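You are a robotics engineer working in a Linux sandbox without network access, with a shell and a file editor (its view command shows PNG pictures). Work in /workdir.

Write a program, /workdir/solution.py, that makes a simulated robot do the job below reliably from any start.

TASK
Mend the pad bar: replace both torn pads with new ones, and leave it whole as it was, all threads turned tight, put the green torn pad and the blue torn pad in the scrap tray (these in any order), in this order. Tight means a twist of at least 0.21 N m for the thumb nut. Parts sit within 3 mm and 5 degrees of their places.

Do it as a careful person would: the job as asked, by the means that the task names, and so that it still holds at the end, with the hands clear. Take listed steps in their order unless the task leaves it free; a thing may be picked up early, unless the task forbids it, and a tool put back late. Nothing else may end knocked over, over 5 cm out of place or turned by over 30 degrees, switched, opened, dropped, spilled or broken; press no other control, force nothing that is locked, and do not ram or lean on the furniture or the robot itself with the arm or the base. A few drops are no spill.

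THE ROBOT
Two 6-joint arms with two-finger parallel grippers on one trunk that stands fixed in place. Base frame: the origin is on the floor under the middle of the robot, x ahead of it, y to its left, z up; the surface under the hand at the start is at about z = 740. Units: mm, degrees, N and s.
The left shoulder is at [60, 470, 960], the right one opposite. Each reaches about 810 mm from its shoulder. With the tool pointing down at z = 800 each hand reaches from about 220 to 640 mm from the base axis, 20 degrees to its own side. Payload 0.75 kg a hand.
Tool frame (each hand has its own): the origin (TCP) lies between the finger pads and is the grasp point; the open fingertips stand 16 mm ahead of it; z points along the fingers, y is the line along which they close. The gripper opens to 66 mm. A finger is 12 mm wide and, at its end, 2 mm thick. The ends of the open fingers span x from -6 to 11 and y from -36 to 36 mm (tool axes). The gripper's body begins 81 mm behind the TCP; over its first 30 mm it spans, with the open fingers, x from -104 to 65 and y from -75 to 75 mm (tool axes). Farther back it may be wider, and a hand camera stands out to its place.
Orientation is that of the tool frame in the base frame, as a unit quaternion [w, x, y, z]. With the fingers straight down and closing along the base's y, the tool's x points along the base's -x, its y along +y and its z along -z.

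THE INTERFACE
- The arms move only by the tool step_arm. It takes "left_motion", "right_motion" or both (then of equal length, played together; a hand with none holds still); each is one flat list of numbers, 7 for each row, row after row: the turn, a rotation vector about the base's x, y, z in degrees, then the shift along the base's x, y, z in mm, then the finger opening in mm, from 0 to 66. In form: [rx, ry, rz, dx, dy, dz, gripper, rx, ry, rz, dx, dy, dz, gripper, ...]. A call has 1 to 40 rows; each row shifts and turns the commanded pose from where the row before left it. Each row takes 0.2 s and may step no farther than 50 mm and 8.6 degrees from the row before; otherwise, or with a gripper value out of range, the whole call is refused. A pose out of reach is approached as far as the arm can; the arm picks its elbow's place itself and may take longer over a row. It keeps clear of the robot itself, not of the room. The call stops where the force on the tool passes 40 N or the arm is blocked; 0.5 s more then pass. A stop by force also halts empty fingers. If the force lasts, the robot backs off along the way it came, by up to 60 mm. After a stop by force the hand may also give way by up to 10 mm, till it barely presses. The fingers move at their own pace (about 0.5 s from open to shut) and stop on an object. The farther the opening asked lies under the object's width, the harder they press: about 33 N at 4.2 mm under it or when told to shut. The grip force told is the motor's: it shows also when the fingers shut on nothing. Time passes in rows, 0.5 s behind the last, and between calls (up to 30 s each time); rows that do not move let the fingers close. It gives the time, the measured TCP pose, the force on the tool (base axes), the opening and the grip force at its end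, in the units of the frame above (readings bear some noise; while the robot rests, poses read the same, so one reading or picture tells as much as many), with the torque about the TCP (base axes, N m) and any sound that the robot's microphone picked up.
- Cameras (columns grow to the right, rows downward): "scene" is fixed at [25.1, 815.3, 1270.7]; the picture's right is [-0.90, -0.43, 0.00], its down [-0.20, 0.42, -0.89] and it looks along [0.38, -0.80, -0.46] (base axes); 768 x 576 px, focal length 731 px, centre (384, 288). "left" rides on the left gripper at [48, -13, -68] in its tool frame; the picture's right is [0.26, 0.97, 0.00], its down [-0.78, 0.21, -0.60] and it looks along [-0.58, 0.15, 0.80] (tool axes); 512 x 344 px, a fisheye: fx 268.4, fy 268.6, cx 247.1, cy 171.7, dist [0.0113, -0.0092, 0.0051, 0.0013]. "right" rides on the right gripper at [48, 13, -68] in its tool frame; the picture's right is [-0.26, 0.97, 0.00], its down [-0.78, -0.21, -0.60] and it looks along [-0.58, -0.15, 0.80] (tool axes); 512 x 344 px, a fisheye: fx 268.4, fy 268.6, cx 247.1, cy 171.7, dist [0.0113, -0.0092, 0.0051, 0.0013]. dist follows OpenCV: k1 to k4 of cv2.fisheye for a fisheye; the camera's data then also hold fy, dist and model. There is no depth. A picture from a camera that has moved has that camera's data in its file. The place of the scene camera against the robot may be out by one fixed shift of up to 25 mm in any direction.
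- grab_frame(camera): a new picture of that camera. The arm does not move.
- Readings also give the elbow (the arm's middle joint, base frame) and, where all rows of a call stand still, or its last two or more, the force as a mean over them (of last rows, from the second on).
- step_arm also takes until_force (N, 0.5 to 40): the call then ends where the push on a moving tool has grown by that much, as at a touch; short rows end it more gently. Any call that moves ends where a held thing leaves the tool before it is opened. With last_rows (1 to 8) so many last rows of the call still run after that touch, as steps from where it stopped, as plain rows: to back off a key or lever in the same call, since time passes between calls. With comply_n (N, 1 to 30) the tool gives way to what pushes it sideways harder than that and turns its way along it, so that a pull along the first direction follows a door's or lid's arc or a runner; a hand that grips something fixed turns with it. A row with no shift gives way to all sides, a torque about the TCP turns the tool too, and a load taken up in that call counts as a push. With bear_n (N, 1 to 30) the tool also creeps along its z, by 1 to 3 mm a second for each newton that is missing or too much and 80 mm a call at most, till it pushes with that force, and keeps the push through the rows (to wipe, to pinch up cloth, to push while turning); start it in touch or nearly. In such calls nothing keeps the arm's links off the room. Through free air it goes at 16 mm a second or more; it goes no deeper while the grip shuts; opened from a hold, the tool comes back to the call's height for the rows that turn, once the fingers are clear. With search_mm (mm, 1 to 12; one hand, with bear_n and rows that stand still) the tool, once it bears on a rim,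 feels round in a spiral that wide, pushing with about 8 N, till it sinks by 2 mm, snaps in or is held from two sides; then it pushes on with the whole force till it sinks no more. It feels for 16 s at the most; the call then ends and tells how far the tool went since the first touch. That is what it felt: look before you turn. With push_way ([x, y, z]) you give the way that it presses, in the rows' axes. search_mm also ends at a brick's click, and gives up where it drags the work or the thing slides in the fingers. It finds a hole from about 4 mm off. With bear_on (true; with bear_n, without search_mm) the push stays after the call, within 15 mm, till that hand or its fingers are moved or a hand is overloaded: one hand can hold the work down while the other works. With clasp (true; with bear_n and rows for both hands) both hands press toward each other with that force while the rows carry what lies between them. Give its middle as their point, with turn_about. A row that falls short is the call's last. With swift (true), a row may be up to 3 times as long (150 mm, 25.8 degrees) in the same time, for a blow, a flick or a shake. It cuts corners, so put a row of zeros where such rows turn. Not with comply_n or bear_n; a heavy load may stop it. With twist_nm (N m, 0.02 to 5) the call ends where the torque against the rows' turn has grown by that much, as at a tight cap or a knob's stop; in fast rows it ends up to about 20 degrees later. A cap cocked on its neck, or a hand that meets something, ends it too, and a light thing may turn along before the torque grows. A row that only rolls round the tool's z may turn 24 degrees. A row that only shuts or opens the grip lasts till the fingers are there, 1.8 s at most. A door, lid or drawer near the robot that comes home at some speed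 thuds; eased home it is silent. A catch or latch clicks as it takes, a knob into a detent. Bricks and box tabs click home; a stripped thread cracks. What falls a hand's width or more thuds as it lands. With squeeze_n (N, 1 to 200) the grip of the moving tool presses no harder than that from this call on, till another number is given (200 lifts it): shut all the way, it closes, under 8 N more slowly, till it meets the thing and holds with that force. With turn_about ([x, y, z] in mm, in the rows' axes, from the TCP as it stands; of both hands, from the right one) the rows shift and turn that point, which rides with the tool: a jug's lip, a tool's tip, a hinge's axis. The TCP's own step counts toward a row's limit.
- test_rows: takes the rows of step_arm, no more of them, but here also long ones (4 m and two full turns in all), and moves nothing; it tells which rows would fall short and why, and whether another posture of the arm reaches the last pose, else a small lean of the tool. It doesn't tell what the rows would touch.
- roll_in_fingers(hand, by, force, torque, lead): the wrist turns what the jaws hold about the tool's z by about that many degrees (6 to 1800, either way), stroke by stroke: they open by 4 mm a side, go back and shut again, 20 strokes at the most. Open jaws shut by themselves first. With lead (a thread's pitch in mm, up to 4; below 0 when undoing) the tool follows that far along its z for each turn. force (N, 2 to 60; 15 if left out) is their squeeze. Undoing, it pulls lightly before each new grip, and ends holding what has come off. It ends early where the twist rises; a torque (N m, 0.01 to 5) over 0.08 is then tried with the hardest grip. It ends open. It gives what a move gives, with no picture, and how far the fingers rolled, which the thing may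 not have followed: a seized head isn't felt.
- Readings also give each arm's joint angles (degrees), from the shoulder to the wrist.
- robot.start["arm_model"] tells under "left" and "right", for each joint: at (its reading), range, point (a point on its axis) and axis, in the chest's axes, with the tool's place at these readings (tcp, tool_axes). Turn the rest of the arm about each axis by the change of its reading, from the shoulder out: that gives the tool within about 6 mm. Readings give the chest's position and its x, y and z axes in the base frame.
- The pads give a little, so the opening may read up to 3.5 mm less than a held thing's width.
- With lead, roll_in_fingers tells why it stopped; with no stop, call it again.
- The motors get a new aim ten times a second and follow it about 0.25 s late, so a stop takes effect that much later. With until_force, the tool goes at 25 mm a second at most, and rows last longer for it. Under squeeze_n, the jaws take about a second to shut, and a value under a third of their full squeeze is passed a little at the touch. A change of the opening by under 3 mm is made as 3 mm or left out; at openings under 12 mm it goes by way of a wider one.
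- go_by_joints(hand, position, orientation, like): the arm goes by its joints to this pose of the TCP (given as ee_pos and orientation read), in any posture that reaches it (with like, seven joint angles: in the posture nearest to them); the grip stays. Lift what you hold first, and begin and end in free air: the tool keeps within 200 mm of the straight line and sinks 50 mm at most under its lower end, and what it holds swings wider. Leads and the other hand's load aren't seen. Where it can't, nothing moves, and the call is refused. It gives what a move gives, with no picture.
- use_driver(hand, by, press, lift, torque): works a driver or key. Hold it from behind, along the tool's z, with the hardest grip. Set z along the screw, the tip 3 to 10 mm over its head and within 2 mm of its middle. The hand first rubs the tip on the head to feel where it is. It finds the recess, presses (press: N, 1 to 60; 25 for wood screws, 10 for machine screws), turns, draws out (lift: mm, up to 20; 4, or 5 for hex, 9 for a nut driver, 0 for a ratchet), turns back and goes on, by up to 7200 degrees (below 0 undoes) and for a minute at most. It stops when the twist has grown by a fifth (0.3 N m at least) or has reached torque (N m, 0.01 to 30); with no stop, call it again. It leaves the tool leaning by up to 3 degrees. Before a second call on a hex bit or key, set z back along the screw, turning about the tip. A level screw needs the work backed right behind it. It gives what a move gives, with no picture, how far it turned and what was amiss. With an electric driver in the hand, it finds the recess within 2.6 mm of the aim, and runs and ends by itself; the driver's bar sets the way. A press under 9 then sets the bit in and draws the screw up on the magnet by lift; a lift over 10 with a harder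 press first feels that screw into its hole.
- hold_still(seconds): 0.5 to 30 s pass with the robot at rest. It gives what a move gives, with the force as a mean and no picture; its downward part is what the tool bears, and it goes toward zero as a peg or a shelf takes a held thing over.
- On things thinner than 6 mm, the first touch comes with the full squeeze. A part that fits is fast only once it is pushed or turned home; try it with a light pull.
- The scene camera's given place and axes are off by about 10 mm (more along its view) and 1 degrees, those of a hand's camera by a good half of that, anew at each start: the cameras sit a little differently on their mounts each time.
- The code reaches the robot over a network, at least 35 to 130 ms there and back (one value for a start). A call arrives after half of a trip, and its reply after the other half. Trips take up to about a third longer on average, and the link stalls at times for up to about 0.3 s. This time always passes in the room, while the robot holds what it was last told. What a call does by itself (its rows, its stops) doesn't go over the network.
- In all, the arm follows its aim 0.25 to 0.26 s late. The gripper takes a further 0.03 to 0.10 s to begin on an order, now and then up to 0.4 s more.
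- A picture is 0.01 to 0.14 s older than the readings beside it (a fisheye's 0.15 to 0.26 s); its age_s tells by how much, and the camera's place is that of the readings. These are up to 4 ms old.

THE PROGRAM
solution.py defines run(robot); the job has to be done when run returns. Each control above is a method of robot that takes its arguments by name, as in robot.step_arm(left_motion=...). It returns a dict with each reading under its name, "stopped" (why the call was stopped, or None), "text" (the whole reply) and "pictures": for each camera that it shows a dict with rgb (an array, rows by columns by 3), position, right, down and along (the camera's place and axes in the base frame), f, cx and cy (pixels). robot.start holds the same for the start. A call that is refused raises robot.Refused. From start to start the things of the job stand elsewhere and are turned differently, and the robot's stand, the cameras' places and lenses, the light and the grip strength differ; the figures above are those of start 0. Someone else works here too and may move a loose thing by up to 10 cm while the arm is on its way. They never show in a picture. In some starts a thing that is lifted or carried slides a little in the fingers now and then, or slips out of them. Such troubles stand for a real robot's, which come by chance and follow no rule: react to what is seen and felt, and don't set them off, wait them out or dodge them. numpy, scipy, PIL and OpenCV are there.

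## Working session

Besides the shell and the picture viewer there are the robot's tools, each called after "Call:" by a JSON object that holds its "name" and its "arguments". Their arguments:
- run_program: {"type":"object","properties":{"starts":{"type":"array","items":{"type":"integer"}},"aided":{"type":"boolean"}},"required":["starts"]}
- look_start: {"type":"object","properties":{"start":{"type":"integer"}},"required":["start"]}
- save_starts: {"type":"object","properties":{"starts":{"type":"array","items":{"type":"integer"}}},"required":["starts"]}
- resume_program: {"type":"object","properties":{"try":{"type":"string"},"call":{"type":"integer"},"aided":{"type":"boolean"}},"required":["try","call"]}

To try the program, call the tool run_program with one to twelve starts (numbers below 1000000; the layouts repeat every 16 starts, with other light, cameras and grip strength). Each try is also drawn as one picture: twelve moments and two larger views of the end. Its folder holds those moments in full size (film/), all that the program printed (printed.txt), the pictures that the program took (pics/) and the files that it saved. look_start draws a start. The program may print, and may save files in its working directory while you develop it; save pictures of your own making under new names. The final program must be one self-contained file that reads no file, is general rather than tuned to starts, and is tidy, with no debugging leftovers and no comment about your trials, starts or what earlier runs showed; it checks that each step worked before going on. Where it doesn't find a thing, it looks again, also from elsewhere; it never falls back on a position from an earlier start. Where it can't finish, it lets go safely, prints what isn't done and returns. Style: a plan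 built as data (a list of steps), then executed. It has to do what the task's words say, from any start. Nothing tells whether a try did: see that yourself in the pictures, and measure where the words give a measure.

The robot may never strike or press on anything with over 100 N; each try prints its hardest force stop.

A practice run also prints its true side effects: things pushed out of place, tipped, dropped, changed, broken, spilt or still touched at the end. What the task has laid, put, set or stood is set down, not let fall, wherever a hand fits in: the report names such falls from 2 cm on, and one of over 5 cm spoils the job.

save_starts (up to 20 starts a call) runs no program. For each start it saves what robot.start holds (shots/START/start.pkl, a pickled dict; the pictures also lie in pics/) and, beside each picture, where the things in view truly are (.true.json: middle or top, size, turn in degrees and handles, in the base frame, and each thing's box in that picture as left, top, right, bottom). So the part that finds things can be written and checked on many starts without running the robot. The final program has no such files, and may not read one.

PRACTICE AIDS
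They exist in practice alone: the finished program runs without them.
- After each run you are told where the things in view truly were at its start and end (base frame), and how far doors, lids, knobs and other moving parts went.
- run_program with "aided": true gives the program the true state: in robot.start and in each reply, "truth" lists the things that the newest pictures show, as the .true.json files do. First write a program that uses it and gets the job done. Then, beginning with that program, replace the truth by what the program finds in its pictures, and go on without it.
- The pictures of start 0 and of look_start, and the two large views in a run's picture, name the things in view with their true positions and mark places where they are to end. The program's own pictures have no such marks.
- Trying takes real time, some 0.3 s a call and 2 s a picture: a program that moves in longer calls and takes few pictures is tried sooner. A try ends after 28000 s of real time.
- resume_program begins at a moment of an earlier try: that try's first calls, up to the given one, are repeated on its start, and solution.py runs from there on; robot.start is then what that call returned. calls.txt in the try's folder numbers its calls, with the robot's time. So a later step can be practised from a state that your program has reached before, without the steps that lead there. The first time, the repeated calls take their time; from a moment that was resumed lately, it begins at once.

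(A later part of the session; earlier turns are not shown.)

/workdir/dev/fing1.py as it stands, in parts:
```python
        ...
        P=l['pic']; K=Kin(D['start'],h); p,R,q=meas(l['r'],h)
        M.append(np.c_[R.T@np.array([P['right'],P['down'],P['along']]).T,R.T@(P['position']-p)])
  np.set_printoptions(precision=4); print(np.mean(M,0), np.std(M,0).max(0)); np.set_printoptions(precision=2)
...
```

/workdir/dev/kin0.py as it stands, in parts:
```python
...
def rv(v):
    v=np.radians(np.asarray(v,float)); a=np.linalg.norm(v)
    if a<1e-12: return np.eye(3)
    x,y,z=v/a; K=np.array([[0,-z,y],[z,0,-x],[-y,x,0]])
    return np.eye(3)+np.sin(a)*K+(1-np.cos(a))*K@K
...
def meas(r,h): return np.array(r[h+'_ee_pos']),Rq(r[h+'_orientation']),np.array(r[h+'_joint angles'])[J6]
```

View /tmp/a.png

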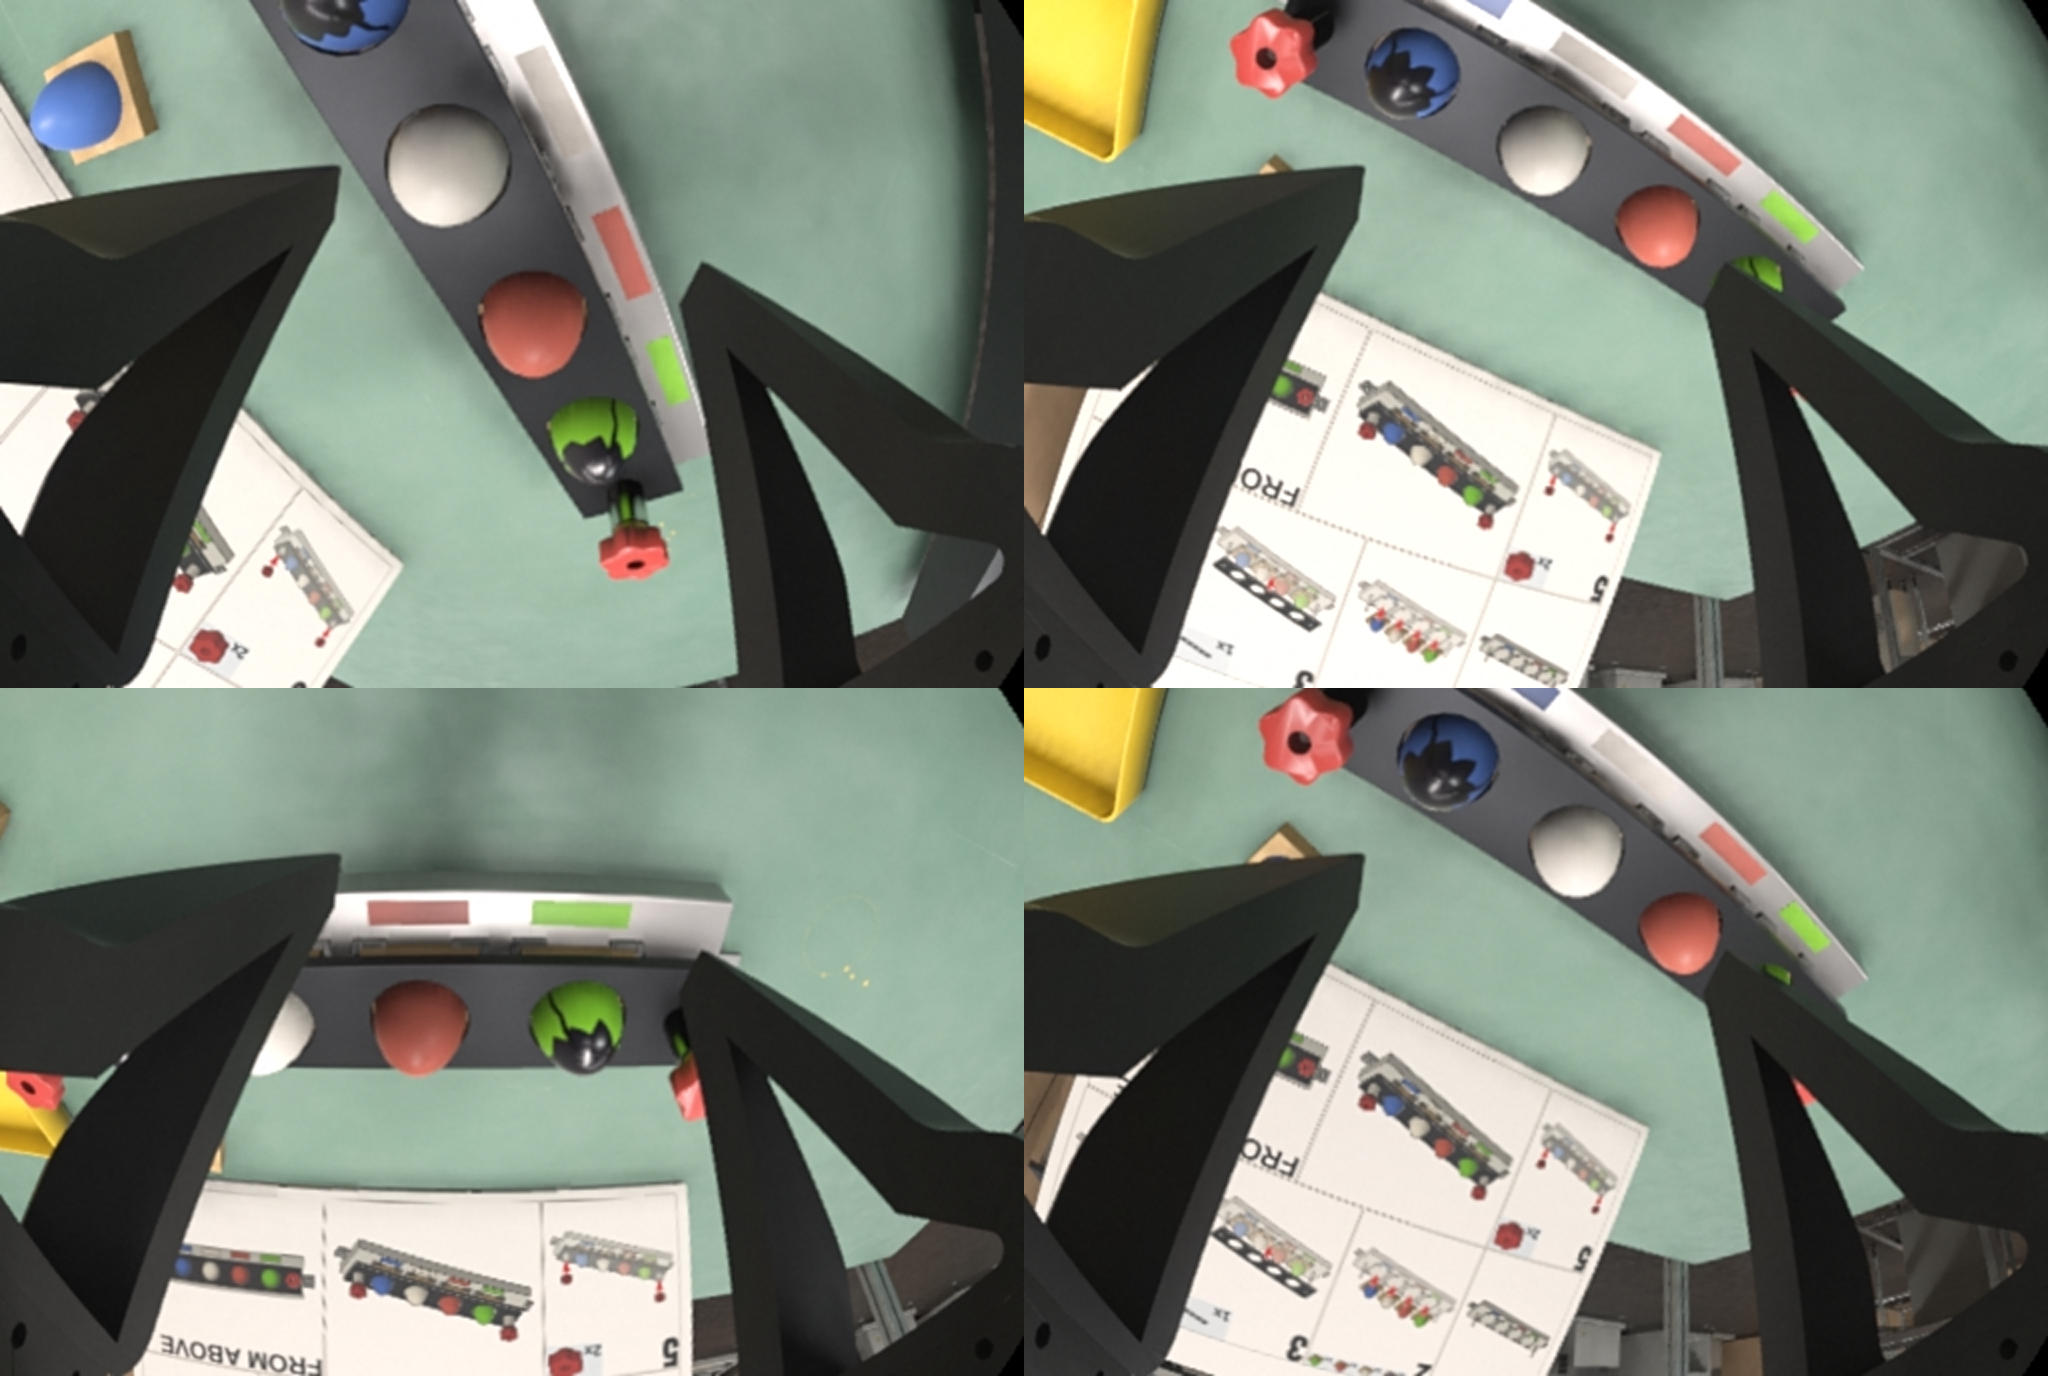

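```bash
cd /workdir; cat > dev/vis0.py <<'EOF'
import cv2
from scipy.spatial import ConvexHull
def pose(R=np.eye(3),p=(0,0,0)):
    T=np.eye(4); T[:3,:3]=R; T[:3,3]=p; return T
def app(T,X): return X@T[:3,:3].T+T[:3,3]
inv=np.linalg.inv
# name: centre and spread of (log R/G, log B/G, log brightness)
MAT={'table':((-.29,-.17,0),(.07,.07,.35)),
 'green':((-.42,-1.0,-.15),(.16,.38,.6)),
 'red':((.80,-.08,-.15),(.30,.13,.6)),
 'blue':((-.40,.48,-.15),(.17,.17,.6)),
 'white':((.02,-.04,.35),(.07,.07,.35)),
 'wood':((.22,-.45,0),(.09,.16,.55)),
 'yellow':((.16,-1.15,.2),(.09,.40,.45)),
 'black':((-.02,.03,-1.1),(.11,.12,.5)),
 'metal':((-.03,0,.1),(.10,.07,.6))}
NAMES=list(MAT); ID={n:i for i,n in enumerate(NAMES)}
class View:
    def __init__(s,P,T=None):
        s.P=P; s.rgb=P['rgb'].astype(np.float32); s.h,s.w=s.rgb.shape[:2]
        s.T=pose(np.array([P['right'],P['down'],P['along']]).T,P['position']) if T is None else T
        s.k=P.get('dist'); s.f=np.array([P['f'],P.get('fy',P['f'])]); s.c=np.array([P['cx'],P['cy']])
        sm=cv2.GaussianBlur(s.rgb,(0,0),.7)
        L=np.log(sm+10); a=L[...,0]-L[...,1]; b=L[...,2]-L[...,1]
        m=(a<-.12)&(a>-.55)&(b>-.38)&(b<.05)&(sm[...,1]>50)
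        ref=np.median(sm[m],0) if m.sum()>500 else np.array([110,150,125.])
        s.ref=ref
        s.img=sm*(np.array([110,150,125.])/ref).astype(np.float32)
        L=np.log(s.img+10); s.feat=np.dstack([L[...,0]-L[...,1],L[...,2]-L[...,1],np.log((s.img.mean(2)+10)/138)])
        lik=np.dstack([np.exp(-.5*(((s.feat-np.float32(m))/np.float32(d))**2).sum(2)) for m,d in MAT.values()])
        s.lik=(lik/(lik+.25*lik.max(2,keepdims=True)+.003)).astype(np.float32)
    def bend(s,t):
        t2=t*t;k=s.k; return 1+t2*(k[0]+t2*(k[1]+t2*(k[2]+t2*k[3])))
    def px(s,X):
        X=(X-s.T[:3,3])@s.T[:3,:3]
        if s.k is None: return s.c+s.f*X[...,:2]/np.maximum(X[...,2:],1e-6)
        r=np.hypot(X[...,0],X[...,1])+1e-9; t=np.minimum(np.arctan2(r,X[...,2]),1.6)
        return s.c+s.f*X[...,:2]*(t*s.bend(t)/r)[...,None]
    def ray(s,uv):
        m=(np.asarray(uv,float)-s.c)/s.f; r=np.linalg.norm(m,axis=-1)+1e-9
        t=np.arctan(r) if s.k is None else r
        if s.k is not None:
            for i in range(4): t=r/s.bend(t)
        return np.concatenate([m*(np.sin(t)/r)[...,None],np.cos(t)[...,None]],-1)@s.T[:3,:3].T
    def at_z(s,uv,z):
        d=s.ray(uv); return s.T[:3,3]+d*((z-s.T[2,3])/d[...,2])[...,None]
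class Solid:
    def __init__(s,pts,mat,use=True,tag=None):
        s.v=np.asarray(pts,float); s.mat=mat; s.use=use; s.tag=tag
        H=ConvexHull(s.v); s.eq,face=np.unique(H.equations.round(6),axis=0,return_inverse=True); face=face.ravel()
        E=np.array([(t[(k+1)%3],t[(k+2)%3],face[i],face[j]) for i,(t,nb) in enumerate(zip(H.simplices,H.neighbors)) for k,j in enumerate(nb) if i<j and face[i]!=face[j]])
        s.ends=s.v[E[:,:2]]; s.faces=E[:,2:]
        s.mid=(s.v.min(0)+s.v.max(0))/2; s.rad=np.linalg.norm(s.v-s.mid,axis=1).max()
    def hit(s,o,d):
        t=np.full(len(d),np.inf); m=s.mid-o; near=np.flatnonzero(m@m-(d@m)**2<s.rad**2)
        if len(near):
            den=d[near]@s.eq[:,:3].T; k=-(s.eq[:,:3]@o+s.eq[:,3])/np.where(den==0,1e-12,den)
            a=np.where(den<0,k,0).max(1); b=np.where(den>=0,k,np.inf).min(1)
            t[near]=np.where((a<b)&(b>0),a,np.inf)
        return t
    def outline(s,o,step):
        front=s.eq[:,:3]@o+s.eq[:,3]>0
        e=s.ends[front[s.faces[:,0]]!=front[s.faces[:,1]]]
        if not len(e): return np.zeros((0,3)),np.zeros((0,3))
        d=e[:,1]-e[:,0]; L=np.linalg.norm(d,axis=1); n=np.cross(e[:,0]-o,d)
        flip=np.sign(n@(o-s.mid))[:,None]
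        r=e.mean(1)-o; dist=np.linalg.norm(r,axis=1)
        seen=np.linalg.norm(np.cross(r,d),axis=1)/dist**2
        cum=np.r_[0,np.cumsum(seen)]; at=np.arange(step/2,cum[-1],step); i=np.searchsorted(cum,at)-1
        return e[i,0]+d[i]*((at-cum[i])/seen[i])[:,None],(n*flip/np.linalg.norm(n,axis=1)[:,None])[i]
def box(lo,hi,mat,**k): return Solid([[x,y,z] for x in(lo[0],hi[0]) for y in(lo[1],hi[1]) for z in(lo[2],hi[2])],mat,**k)
def lathe(prof,mat,at=(0,0),n=36,**k):
    a=np.arange(n)*2*np.pi/n
    return Solid(np.vstack([np.c_[at[0]+r*np.cos(a),at[1]+r*np.sin(a),np.full(n,z)] for r,z in prof]),mat,**k)
def cast(view,items,uv):
    d=view.ray(uv); best=np.full(len(d),np.inf); who=np.full(len(d),-1)
    for i,(sol,T) in enumerate(items):
        t=sol.hit((view.T[:3,3]-T[:3,3])@T[:3,:3],d@T[:3,:3]); m=t<best; best[m]=t[m]; who[m]=i
    return who,best
def edges(view,items,others,step=5,gap=2.):
    X=[];N=[];own=[]
    for i,(sol,T) in enumerate(items):
        if sol.use:
            x,n=sol.outline((view.T[:3,3]-T[:3,3])@T[:3,:3],step/view.f[0]); X.append(app(T,x));N.append(n@T[:3,:3].T);own+=[i]*len(x)
    X=np.vstack(X);N=np.vstack(N);own=np.array(own,int)
    u=view.px(X); r=X-view.T[:3,3]; tg=view.px(X+np.cross(N,r)*1e-3)-u; n=np.c_[tg[:,1],-tg[:,0]]; n/=np.linalg.norm(n,axis=1)[:,None]+1e-12
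    n*=np.sign(((view.px(X+N*.1)-u)*n).sum(1))[:,None]
    k=(u[:,0]>4)&(u[:,0]<view.w-5)&(u[:,1]>4)&(u[:,1]<view.h-5); X,u,n,own=X[k],u[k],n[k],own[k]
    al=list(items)+list(others); mats=np.array([ID.get(s.mat,-1) for s,T in al]+[ID['table']])
    who,t=cast(view,al,np.vstack([u-.3*n,u+gap*n,u-gap*n])); who=who.reshape(3,-1); t=t.reshape(3,-1)
    mi,mo=mats[own],mats[who[1]]
    k=(who[0]==own)&(mats[who[2]]==mi)&(mo!=mi)&(mo>=0)
    return X[k],n[k],mi[k],mo[k],own[k]
def search(view,u,n,mi,mo,span):
    s=np.arange(-span-3,span+3.01,.5); tg=np.c_[-n[:,1],n[:,0]]
    def grab(im,o=0):
        g=(u[:,None]+tg[:,None]*o+n[:,None]*s[:,None]).astype(np.float32); return cv2.remap(im,g[...,0],g[...,1],cv2.INTER_LINEAR,borderMode=cv2.BORDER_REPLICATE)
    I=(grab(view.img,-1)+grab(view.img)+grab(view.img,1))/3
    g=np.linalg.norm(I[:,2:]-I[:,:-2],axis=2)[:,4:-4]
    xy=np.rint(u[:,None]+n[:,None]*s[:,None]).astype(int); x=xy[...,0].clip(0,view.w-1); y=xy[...,1].clip(0,view.h-1)
    a=view.lik[y,x,mi[:,None]]; b=view.lik[y,x,mo[:,None]]
    fitness=a[:,2:-10]*np.maximum(b[:,10:-2],.35*(1-a[:,10:-2]))
    c=g[:,1:-1]; peak=(c>=g[:,:-2])&(c>g[:,2:])&(c>4)
    sc=peak*fitness*np.minimum(c,25)**.5*np.exp(-.5*(s[6:-6]/span)**2)
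    j=sc.argmax(1); i=np.arange(len(u)); l,m,r=g[i,j],g[i,j+1],g[i,j+2]
    off=s[6:-6][j]+.25*(r-l)/np.maximum(2*m-l-r,1e-6)
    return off,peak[i,j]&(fitness[i,j]>.12)
def twist(x,pivot):
    R=rv(x[3:]); return pose(R,pivot+x[:3]-R@pivot)
def fit(view,items,others,pivot,sigma,spans=(10,5,3),x=None):
    x=np.zeros(6) if x is None else np.array(x,float); W=np.diag(1/np.array(sigma,float)**2); pivot=np.asarray(pivot,float)
    for span in spans:
        D=twist(x,pivot)
        X,n,mi,mo,own=edges(view,[(s,D@T) for s,T in items],others)
        if len(X)<5: return dict(x=x,D=D,n=0,tot=len(X),rms=9,cov=inv(W))
        u=view.px(X); off,ok=search(view,u,n,mi,mo,span); tot=len(X)
        goal=((u*n).sum(1)+off)[ok]; X0=app(inv(D),X[ok]); n=n[ok]
        for c in np.geomspace(span,max(span/6,.6),6):
            res=lambda y:(view.px(app(twist(y,pivot),X0))*n).sum(1)-goal
            r=res(x); J=np.column_stack([(res(x+e)-r)*100 for e in np.eye(6)*.01])
            w=1/(1+(r/c)**2)**2/max(c,1)**2
            H=(J.T*w)@J+W; x=x-np.linalg.solve(H,(J.T*w)@r+W@x)
    r=res(x); good=abs(r)<1.2
    return dict(x=x,D=twist(x,pivot),n=int(good.sum()),tot=tot,rms=np.sqrt((r[good]**2).mean()) if good.any() else 9,cov=inv(H),X0=X0,nrm=n,goal=goal,r=r,own=own[ok])
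def draw(view,items,others,k=2,f=None):
    im=cv2.resize(np.ascontiguousarray(view.P['rgb'][...,::-1]),None,fx=k,fy=k,interpolation=cv2.INTER_CUBIC)
    X,n,mi,mo,own=edges(view,items,others,step=3)
    for u in view.px(X): cv2.circle(im,tuple(np.rint((u+.5)*k-.5).astype(int)),1,(255,0,255),-1)
    return im
EOF
cat > dev/fing2.py <<'EOF'
exec(open('dev/kin0.py').read()); exec(open('dev/vis0.py').read())
from scipy.optimize import least_squares
np.set_printoptions(precision=2,suppress=True,linewidth=200)
# edges of the +y finger (y from its inner face): tip, inner back edge, outer front edge, inner front edge
def lines(g):
    a=np.array([g[0],0,16.]); b=np.array([g[1],0,16.]); c=np.array([g[2],g[3],-45]); 
    d=np.array([g[4],g[5],16.]); e=np.array([g[6],g[7],-25.])
    return [(b,a),(c,b),(d,e)]
g=np.array([9,0,-12,0,9,1,15,18.])
sets={}
for st in (9,6,15):
    D=pickle.load(open(f'runs/004_start{st}/log.pkl','rb'))
    for l in D['log']:
        if l['tag']=='finger':
            h=l['h']; p,R,q=meas(l['r'],h); v=View(l['pic']); v.T=inv(pose(R,p))@v.T
            sets.setdefault((st,h),[]).append((v,l['r'][h+'_width']))
for st in range(16):
    S=pickle.load(open(f'shots/{st}/start.pkl','rb'))
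    for h in ('left','right'):
        p,R,q=meas(S,h); v=View(S['pictures'][h]); v.T=inv(pose(R,p))@v.T
        sets.setdefault((st,h),[]).append((v,S[h+'_width']))
keys=list(sets); X=np.zeros((len(keys),6))
for k in keys:
    for v,w in sets[k]: v.T=sets[k][0][0].T
TT=np.linspace(.12,.9,10)
def pts(g,w):
    out=[];tg=[]
    for sg in (1,-1):
        for a,b in lines(g):
            P=a+(b-a)*TT[:,None]; out.append((P+[0,w/2,0])*[1,sg,1]); tg.append(np.tile((b-a)*[1,sg,1]*sg,(len(TT),1)))
    return np.vstack(out),np.vstack(tg)
def normals(v,P,tg):
    u=v.px(P); t=v.px(P+tg*1e-3)-u; n=np.c_[t[:,1],-t[:,0]]; return u,n/np.linalg.norm(n,axis=1)[:,None]
piv=np.array([48,0,-68.])
for it,span in enumerate((30,20,12,6,4,3,3)):
    obs=[]
    for i,k in enumerate(keys):
        for v,w in sets[k]:
            P,tg=pts(g,w); Dm=twist(X[i],piv); u,n=normals(v,app(Dm,P),tg)
            off,ok=search(v,u,n,np.full(len(u),ID['black']),np.full(len(u),ID['table']),span)
            ok&=(u[:,0]>4)&(u[:,0]<507)&(u[:,1]>4)&(u[:,1]<339)
            obs.append((i,v,w,n,(u*n).sum(1)+off,ok))
    def res(z,cs):
        g=z[:8]; X=z[8:].reshape(-1,6); r=[]
        for i,v,w,n,goal,ok in obs:
            e=((v.px(app(twist(X[i],piv),pts(g,w)[0]))*n).sum(1)-goal)[ok]; r.append(np.sign(e)*np.sqrt(np.log1p((e/cs)**2))*cs/max(cs,.5))
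        return np.concatenate(r+[(X/[4,4,4,.6,.6,.6]).ravel()])
    z=np.r_[g,X.ravel()]
    from scipy.sparse import lil_matrix
    m=len(res(z,1)); Sp=lil_matrix((m,len(z))); Sp[:,:8]=1; a=0
    for i,v,w,n,goal,ok in obs: Sp[a:a+ok.sum(),8+6*i:14+6*i]=1; a+=ok.sum()
    for j in range(X.size): Sp[a+j,8+j]=1
    from scipy.optimize._numdiff import approx_derivative,group_columns
    gr=group_columns(Sp.tocsr())
    o=least_squares(res,z,jac=lambda z,cs:approx_derivative(res,z,'2-point',abs_step=1e-4,sparsity=(Sp.tocsr(),gr),args=(cs,)).toarray(),args=(span/5,),max_nfev=8); g=o.x[:8]; X=o.x[8:].reshape(-1,6)
    print(span,g,a,np.median(abs(res(o.x,100)[:a]))*100,X.mean(0),X.std(0))
for k,x in zip(keys,X):
    T=inv(twist(x,piv))@sets[k][0][0].T; print(k,x,sets[k][0][0].T[:3,3],T[:3,3])
ims=[]
for i,v,w,n,goal,ok in obs[1:30:5]:
    im=cv2.resize(np.ascontiguousarray(v.P['rgb'][...,::-1]),None,fx=1.5,fy=1.5); u=v.px(app(twist(X[i],piv),pts(g,w)[0]))
    for a,b,c in zip(u,ok,n): 
        cv2.circle(im,tuple(np.rint((a+.5)*1.5-.5).astype(int)),1,(255,0,255) if b else (0,255,255),-1)
    ims.append(im[60:480])
cv2.imwrite('/tmp/a.png',np.vstack([np.hstack(ims[2*k:2*k+2]) for k in range(3)]))
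EOF
time python3 dev/fing2.py
```

```text
30 [ 32.37  -1.14 -22.39   5.37   8.35   3.67  16.66  21.16] 2991 0.6410040274982826 [ 0.   -1.43 -0.81  0.05 -0.02 -0.02] [5.19 2.77 4.85 0.19 0.13 0.22]
20 [ 42.85  -1.15 -23.32   6.1    8.7    2.14  16.88  20.12] 2549 0.23365269135082511 [ 0.   -1.51 -0.02  0.04  0.   -0.01] [5.42 2.94 4.83 0.19 0.13 0.26]
12 [ 62.98  -1.2  -23.13   6.07   8.71   1.98  16.93  19.95] 2409 0.15083692661886616 [-0.   -1.56 -0.11  0.06  0.01 -0.03] [5.47 3.05 5.17 0.22 0.17 0.3 ]
6 [ 64.61  -1.21 -23.06   6.06   8.69   1.96  16.95  19.82] 2234 0.10071113223658369 [-0.01 -1.51 -0.1   0.07  0.02 -0.01] [5.49 3.12 5.28 0.26 0.24 0.35]
4 [ 68.25  -1.21 -23.07   6.06   8.68   1.93  16.93  19.83] 2212 0.08589585233128019 [-0.   -1.52 -0.09  0.08  0.02 -0.01] [5.5  3.15 5.34 0.27 0.27 0.39]
3 [ 62.61  -1.19 -23.05   6.05   8.69   1.93  16.94  19.77] 2194 0.07875352191275184 [ 0.01 -1.5  -0.08  0.08  0.01 -0.01] [5.49 3.17 5.36 0.28 0.29 0.4 ]
3 [ 59.29  -1.19 -23.06   6.05   8.69   1.92  16.94  19.78] 2206 0.07962970869733157 [ 0.01 -1.48 -0.07  0.09  0.01  0.  ] [5.5  3.17 5.37 0.28 0.29 0.4 ]
(9, 'left') [5.87 4.4  1.14 0.1  0.24 0.51] [ 46.97 -11.34 -67.08] [ 40.96 -15.68 -68.21]
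(9, 'right') [-10.69  -5.29   9.92  -0.73  -0.79  -0.29] [ 46.79  12.21 -67.73] [ 57.26  17.67 -77.56]
(6, 'left') [ 4.8  -1.21  3.67 -0.34  0.41  0.31] [ 46.67 -12.05 -67.21] [ 41.83 -10.79 -70.99]
(6, 'right') [ 0.8  -1.68 -2.68  0.09 -0.41 -0.72] [ 47.31  12.07 -68.14] [ 46.36  13.74 -65.47]
(15, 'left') [-6.04  2.53  2.61  0.43 -0.15  0.16] [ 45.79 -11.61 -67.09] [ 51.79 -14.17 -69.61]
(15, 'right') [ 0.86 -1.88  1.48 -0.27 -0.21 -0.32] [ 47.23  12.26 -68.39] [ 46.28  14.14 -69.8 ]
(0, 'left') [-0.46  1.67  0.6  -0.14 -0.02  0.37] [ 47.12 -11.32 -66.96] [ 47.5  -12.99 -67.59]
(0, 'right') [-5.1  -0.56  2.93 -0.19  0.02  0.45] [ 47.12  12.31 -68.19] [ 52.32  12.84 -71.08]
(1, 'left') [-2.37 -4.71 -0.24  0.26  0.15  0.1 ] [ 48.09 -11.85 -67.24] [ 50.45  -7.14 -66.97]
(1, 'right') [-0.6  -4.92  4.2   0.17 -0.06  0.14] [ 47.37  13.15 -67.99] [ 48.01  18.06 -72.25]
(2, 'left') [  8.39  -1.34 -11.13   0.47   0.32   0.36] [ 48.38 -13.72 -66.95] [ 39.85 -12.23 -55.77]
(2, 'right') [ 2.36  2.23  3.45 -0.19  0.12 -0.52] [ 47.98  12.79 -68.45] [ 45.54  10.55 -71.87]
(3, 'left') [  6.05  -3.31 -12.14   0.51  -0.04  -0.18] [ 48.53 -12.22 -66.96] [ 42.51  -8.81 -54.74]
(3, 'right') [-1.68 -6.51  7.42  0.09  0.29  0.44] [ 47.48  12.81 -68.41] [ 49.35  19.3  -75.85]
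(4, 'left') [ 6.3  -5.84  2.08 -0.23 -0.    0.07] [ 47.95 -11.95 -66.8 ] [ 41.65  -6.1  -68.91]
(4, 'right') [ 0.43 -1.21  2.91 -0.2  -0.38  0.27] [ 47.38  12.59 -67.95] [ 46.99  13.82 -70.81]
(5, 'left') [-0.81 -0.19  2.37  0.31 -0.3  -0.09] [ 46.35 -13.25 -66.86] [ 47.17 -13.07 -69.15]
(5, 'right') [-6.57 -2.42  1.17  0.09 -0.    0.55] [ 47.78  12.16 -67.86] [ 54.49  14.51 -69.06]
(7, 'left') [-6.29 -0.98  9.3   0.33  0.15 -0.09] [ 46.98 -11.62 -67.13] [ 53.31 -10.68 -76.36]
(7, 'right') [-5.86 -6.5  -3.59  0.04  0.02 -0.55] [ 47.33  12.43 -67.89] [ 53.01  18.97 -64.31]
(8, 'left') [-5.13 -1.72  0.98  0.25  0.08  0.13] [ 47.08 -13.72 -66.9 ] [ 52.19 -12.01 -67.83]
(8, 'right') [-2.93  4.51  3.02  0.28 -0.09 -0.15] [ 47.76  12.2  -68.48] [ 50.66   7.68 -71.54]
(10, 'left') [ 3.62 -3.62 -2.14  0.3   0.51  0.27] [ 46.49 -13.27 -67.  ] [ 42.8   -9.62 -64.86]
(10, 'right') [-2.53 -4.71 -3.69 -0.06 -0.19 -0.31] [ 47.63  12.32 -68.19] [ 50.09  17.05 -64.48]
(11, 'left') [ 4.49 -4.44 -2.58  0.58 -0.12  0.21] [ 48.62 -12.75 -67.01] [ 44.11  -8.26 -64.34]
(11, 'right') [2.23 4.53 6.17 0.22 0.25 0.43] [ 47.5   13.39 -68.15] [ 45.36   8.86 -74.37]
(12, 'left') [ 8.79 -3.96 -9.45  0.35  0.14  0.06] [ 46.49 -11.59 -66.94] [ 37.67  -7.56 -57.47]
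(12, 'right') [ 0.94 -3.76 -2.93  0.25 -0.59 -1.29] [ 47.18  12.17 -68.51] [ 45.91  15.89 -65.63]
(13, 'left') [-7.87  2.37 -2.78  0.04  0.34 -0.17] [ 46.49 -12.87 -67.3 ] [ 54.39 -15.22 -64.47]
(13, 'right') [-8.07 -0.67  1.    0.04  0.01 -0.04] [ 47.44  12.22 -67.99] [ 55.5  12.9 -69. ]
(14, 'left') [ 5.67  0.54 -5.24 -0.24  0.16  0.25] [ 48.36 -13.25 -66.93] [ 42.61 -13.79 -61.76]
(14, 'right') [ 11.59   1.24 -10.14   0.24   0.46  -0.31] [ 47.52  12.57 -68.06] [ 35.78  11.31 -58.06]
real	0m16.846s
user	0m24.921s
sys	0m1.139s
```

View /tmp/a.png

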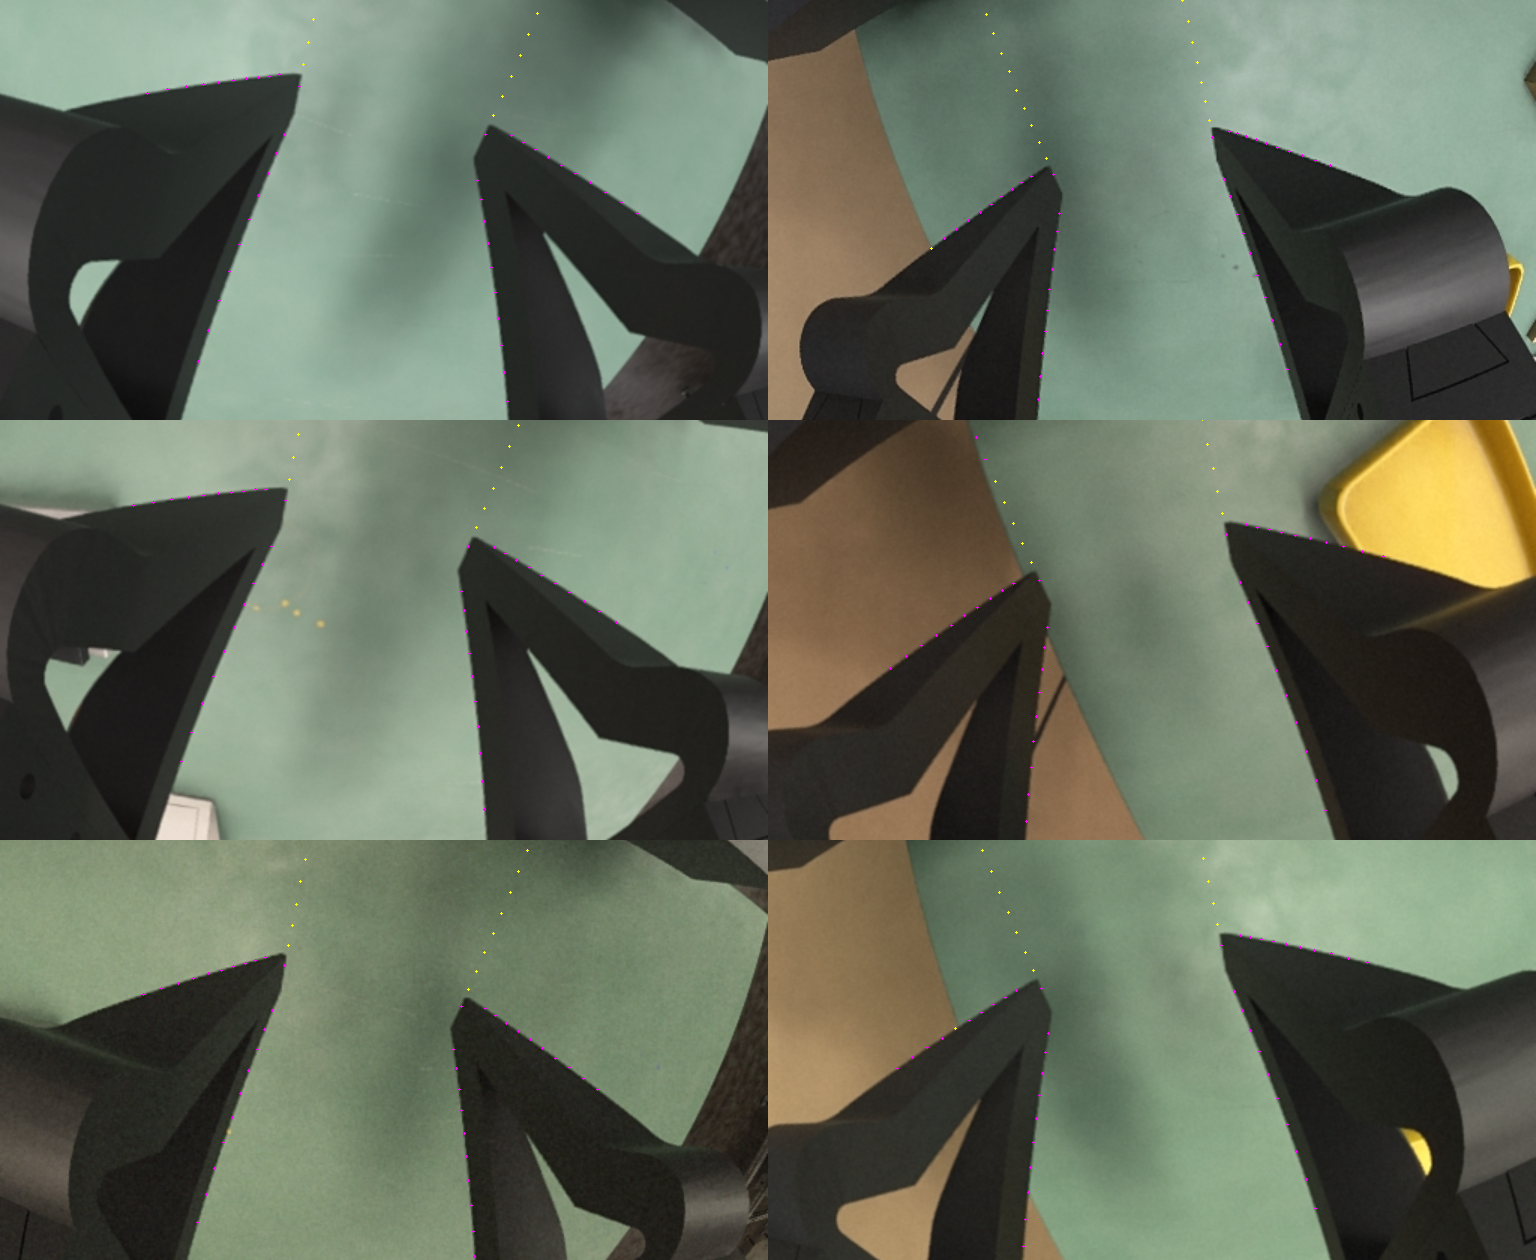

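```bash
cd /workdir; sed -i 's/a=np.array(\[g\[0\],0,16.\]); b=np.array(\[g\[1\],0,16.\])/a=np.array([g[4],g[0],16.]); b=np.array([g[1],g[0],16.])/; s/^g=np.array(\[9,0,-12,0,9,1,15,18.\])/g=np.array([0,-1.2,-23,6,8.7,1.9,17,19.8])/' dev/fing2.py; cat >> dev/fing2.py <<'EOF'
pickle.dump({k:inv(twist(x,piv))@sets[k][0][0].T for k,x in zip(keys,X)},open('dev/mounts.pkl','wb'))
EOF
python3 dev/fing2.py | head -13 | tail -8
cat > dev/bar0.py <<'EOF'
exec(open('dev/kin0.py').read()); exec(open('dev/vis0.py').read())
np.set_printoptions(precision=2,suppress=True,linewidth=200)
I4=np.eye(4)
def fingers(w,T):
    out=[]
    for sg in (1,-1):
        out.append((FING[sg][0],T@pose(p=(0,sg*w/2,0)))); out.append((FING[sg][1],T@pose(p=(0,sg*w/2,0))))
    return out
FING={sg:(Solid(np.array([[9.2,-.5,16.5],[-1.7,-.5,16.5],[9.2,2.5,16.5],[-1.7,2.5,16.5],[-34,8,-75],[19,23,-30],[12,8,-75],[-20,40,-75]])*[1,sg,1],'hand'),
          Solid(np.array([[x,y,z] for x,z in((22,-33),(10,-30),(25,-45),(15,-75),(0,-75)) for y in (12,45)])*[1,sg,1],'hand')) for sg in (1,-1)}
G=dict(bx0=-52,bx1=30,by=162,lx=-41,lw=5,ll=18,dr=19,dz=772,de=2.,df=2.,lobe=11,lr=4.6,nz0=811,nz1=822,hole=4.,px=27,py=158)
def dome(g,z0):
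    z=z0+(806-z0)*np.sin(np.linspace(0,np.pi/2,9)); t=np.clip((z-g['dz'])/(806-g['dz']),0,1)
    return list(zip(g['dr']*(1-t**g['de'])**(1/g['df'])+.01,z))
EOF
cat > dev/bar1.py <<'EOF'
exec(open('dev/bar0.py').read())
# rectified top views from the scene camera, for first measures
def rect(v,z,bar,sc=4):
    xs=np.arange(70,-80,-1/sc); ys=np.arange(200,-200,-1/sc)
    X=np.stack(np.broadcast_arrays(bar[0]+xs[:,None],bar[1]+ys[None],z),-1); u=v.px(X).astype(np.float32)
    im=cv2.remap(np.ascontiguousarray(v.P['rgb'][...,::-1]),u[...,0],u[...,1],cv2.INTER_CUBIC)
    return im
mounts=pickle.load(open('dev/mounts.pkl','rb'))
def model(g):
    m=[box((g['bx0'],-g['by'],740),(g['bx1'],g['by'],760),'metal',use=False),box((-27,-158,772),(27,158,780),'black')]
    for y,c in zip((96,32,-32,-96),('green','red','white','blue')):
        m.append(lathe(dome(g,780),c,(0,y)))
    for y in (142,-142): m+=[lathe([(14.5,812),(14.5,822)],'red',(0,y)),lathe([(9,780),(9,812)],'x',(0,y),use=False)]
    return m
D=pickle.load(open('runs/004_start9/log.pkl','rb')); bar=D['bar']*[1,1,0]; M=[(s,pose(p=bar)) for s in model(G)]
ims=[];rs=[]
for l in [l for l in D['log'] if l['tag']=='rand'][:22]:
    h=l['h'];p,R,q=meas(l['r'],h); T=pose(R,p); v=View(l['pic'],T@mounts[9,h]); F=fingers(66,T)
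    t0=time.time(); f=fit(v,M,F,p,[8,8,8,4,4,4],spans=(30,20,10,5,3))
    print(f['x'],f['n'],f['tot'],round(f['rms'],2),round(time.time()-t0,2))
    ims.append(draw(v,[(s,f['D']@T_) for s,T_ in M]+F,[],k=1)); v.T=inv(f['D'])@v.T; rs.append(rect(v,760,bar))
cv2.imwrite('/tmp/a.png',np.vstack([np.hstack(ims[3*k:3*k+3]) for k in range(4)]))
cv2.imwrite('/tmp/b.png',np.median(rs,0).astype(np.uint8))
EOF
python3 dev/bar1.py
```

```text
3 [ -0.08  -1.04 -23.2    6.11   8.77   1.92  16.98  19.89] 3127 0.0783504872527154 [ 0.01 -1.45 -0.27  0.11 -0.    0.01] [5.51 3.15 5.36 0.36 0.29 0.37]
3 [ -0.08  -1.04 -23.2    6.11   8.77   1.92  16.98  19.88] 3129 0.07807672156764468 [ 0.01 -1.46 -0.27  0.11 -0.    0.01] [5.51 3.15 5.37 0.36 0.29 0.37]
(9, 'left') [5.88 4.45 0.92 0.17 0.22 0.51] [ 46.97 -11.34 -67.08] [ 40.95 -15.72 -67.98]
(9, 'right') [-10.69  -5.34   9.65  -0.8   -0.77  -0.29] [ 46.79  12.21 -67.73] [ 57.27  17.73 -77.26]
(6, 'left') [ 4.81 -1.21  3.51 -0.34  0.38  0.31] [ 46.67 -12.05 -67.21] [ 41.82 -10.79 -70.82]
(6, 'right') [ 0.8  -1.71 -2.76  0.05 -0.45 -0.72] [ 47.31  12.07 -68.14] [ 46.36  13.76 -65.38]
(15, 'left') [-6.05  2.54  2.37  0.47 -0.13  0.16] [ 45.79 -11.61 -67.09] [ 51.8  -14.18 -69.36]
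(15, 'right') [ 0.87 -1.94  1.27 -0.34 -0.21 -0.33] [ 47.23  12.26 -68.39] [ 46.27  14.21 -69.57]
[ 5.25  6.46 -2.79  2.52  0.87 -0.62] 214 263 0.46 0.04
[ 5.9   6.3  -1.11  2.79  1.5  -0.75] 181 244 0.41 0.04
[ 3.89  6.12  0.89  2.69  0.44 -0.81] 201 236 0.46 0.04
[ 3.95  7.76 -0.86  2.15 -0.15 -0.31] 150 207 0.46 0.03
[ 4.19  6.33 -1.94  2.28  0.8  -0.77] 168 212 0.5 0.03
[ 5.07  7.53  1.69  2.01  0.65 -1.12] 138 171 0.43 0.03
[ 4.59  7.15  1.07  1.98  0.24 -0.55] 170 223 0.54 0.03
[ 4.2   7.66  0.42  1.84  1.51 -1.12] 69 85 0.47 0.02
[ 4.93  4.26 -0.66  3.28  0.26  0.01] 88 142 0.52 0.03
[ 4.27  9.99  1.86  0.83  0.93 -1.86] 135 190 0.49 0.03
[ 3.    0.94  1.18  3.35  1.51 -0.73] 57 68 0.39 0.02
[-0.43  9.43 11.13 -0.6   0.94 -3.14] 144 233 0.57 0.04
[ 5.13  7.9   0.22  1.75  0.06 -0.65] 130 189 0.46 0.03
[ 1.09  3.76 -3.29  2.53  1.11 -1.23] 122 155 0.41 0.03
[ 1.74  7.26 -1.33  1.68  0.45 -1.31] 55 81 0.34 0.02
[ 6.6   6.22 -1.62  2.72  0.96 -0.54] 201 273 0.38 0.04
[-0.09  5.27 -2.01  3.35 -1.45 -0.11] 127 198 0.57 0.03
[ 5.21  5.59 -0.36  2.41  0.78 -0.97] 129 162 0.42 0.03
[ 0.41  7.31 -3.54  2.66 -2.46 -0.56] 98 178 0.48 0.03
[-1.12  8.65  3.14  1.39  0.12 -2.22] 120 202 0.5 0.03
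[ 1.05  5.31 -2.37  1.83  1.08 -1.75] 140 188 0.44 0.03
[ 4.49  6.5  -5.02  2.93  0.61 -0.57] 149 214 0.52 0.04
```

View /tmp/a.png

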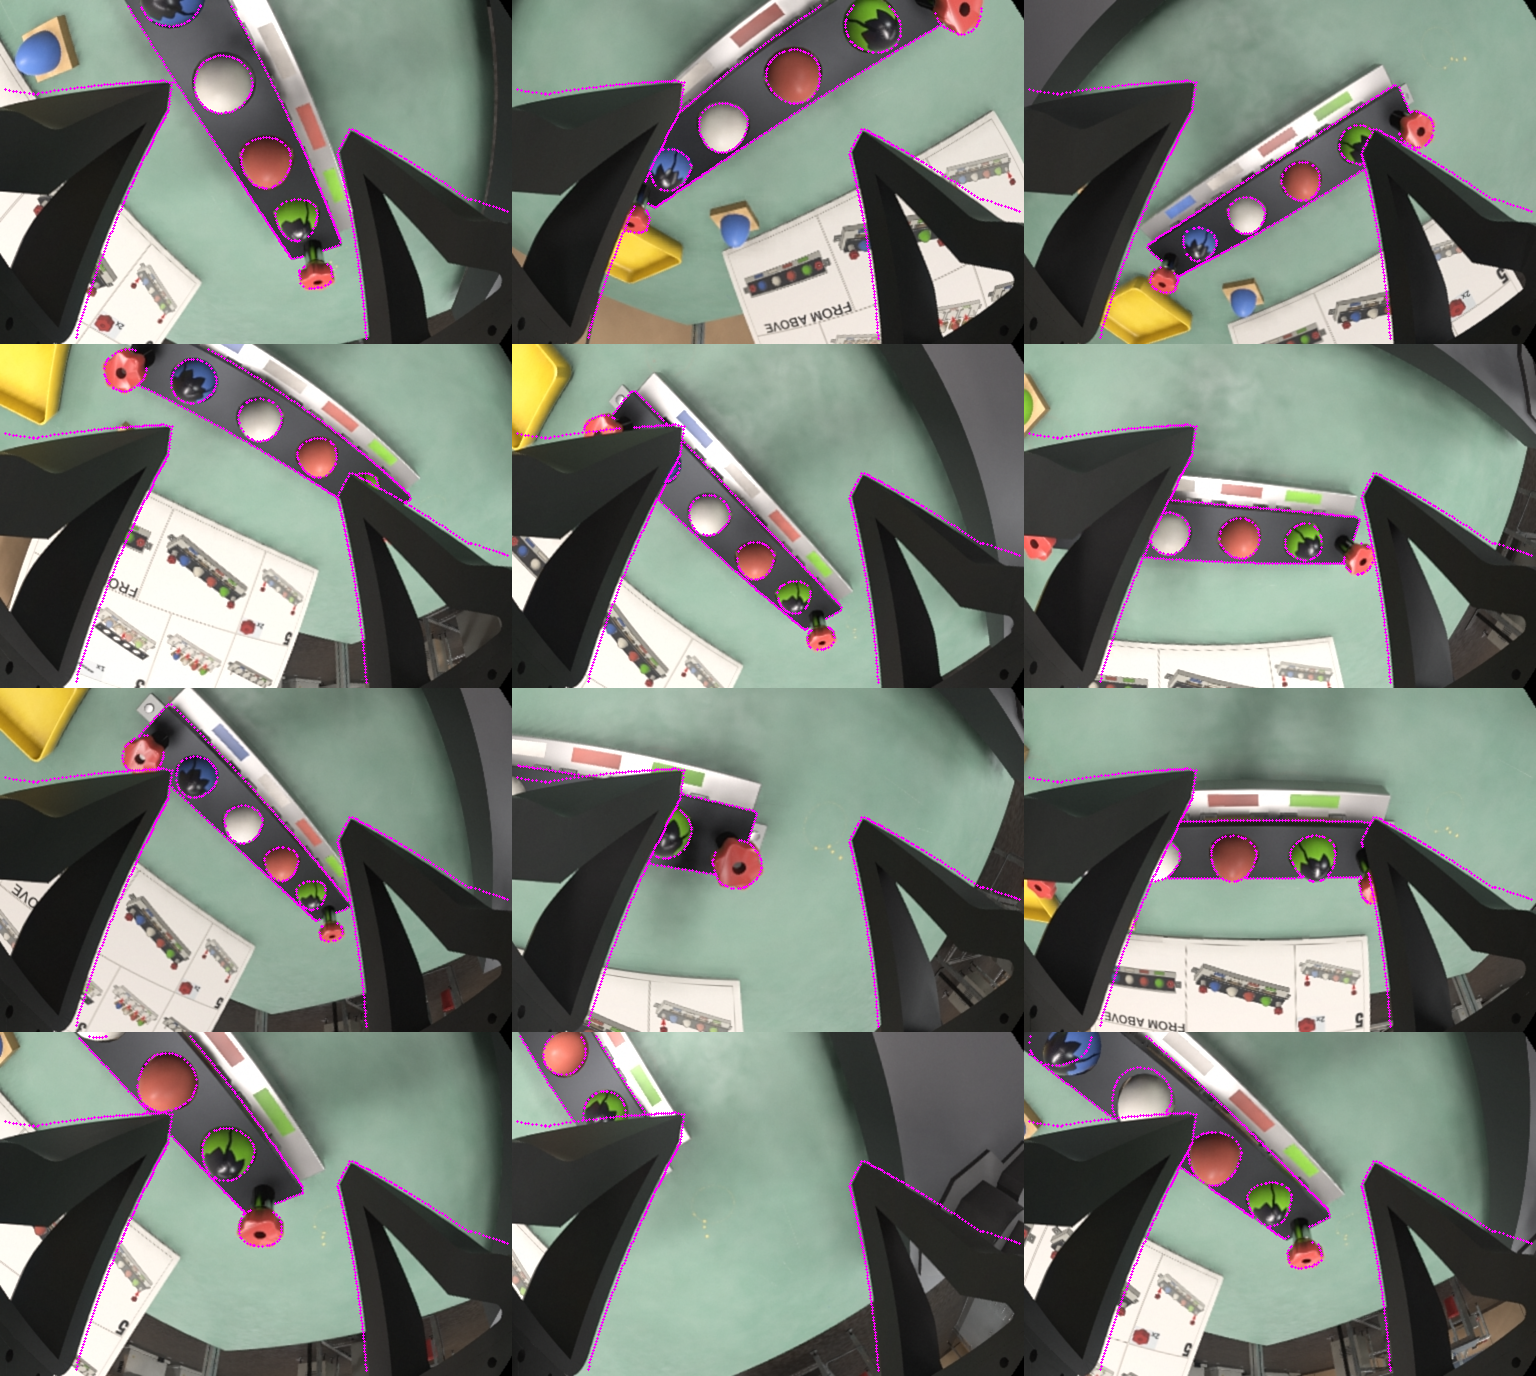

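View /tmp/b.png

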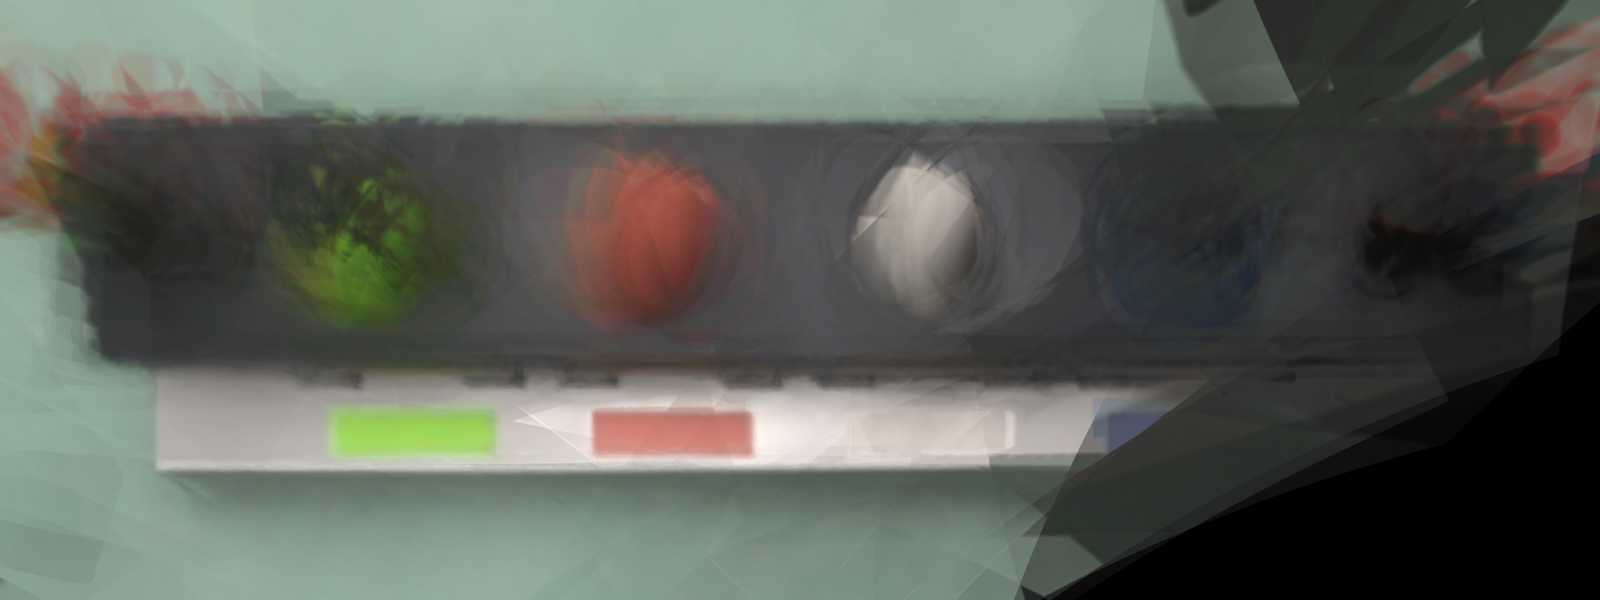

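```bash
cd /workdir; cat > dev/z1.py <<'EOF'
exec(open('dev/bar0.py').read())
L=pickle.load(open('runs/003_start12/log.pkl','rb'))
ims=[]
def crop(im,c,r,k): 
    x,y=c; return cv2.resize(cv2.getRectSubPix(np.ascontiguousarray(im[...,::-1]),(2*r,2*r),(float(x),float(y))),(400,400),interpolation=cv2.INTER_CUBIC)
g=lambda i:L[i][1]['pictures']['left']['rgb']
ims+=[crop(g(4),(243,95),55,4),crop(g(2),(465,145),45,4),crop(g(7),(240,95),55,4),crop(g(8),(235,80),55,4)]
for st,c in ((5,(300,400)),(0,(230,425)),(1,(349,490)),(7,(299,410))):
    ims.append(crop(pickle.load(open(f'shots/{st}/start.pkl','rb'))['pictures']['scene']['rgb'],c,32,4))
cv2.imwrite('/tmp/a.png',np.vstack([np.hstack(ims[4*k:4*k+4]) for k in range(2)]))
EOF
python3 dev/z1.py
```

```text
(no output)
```

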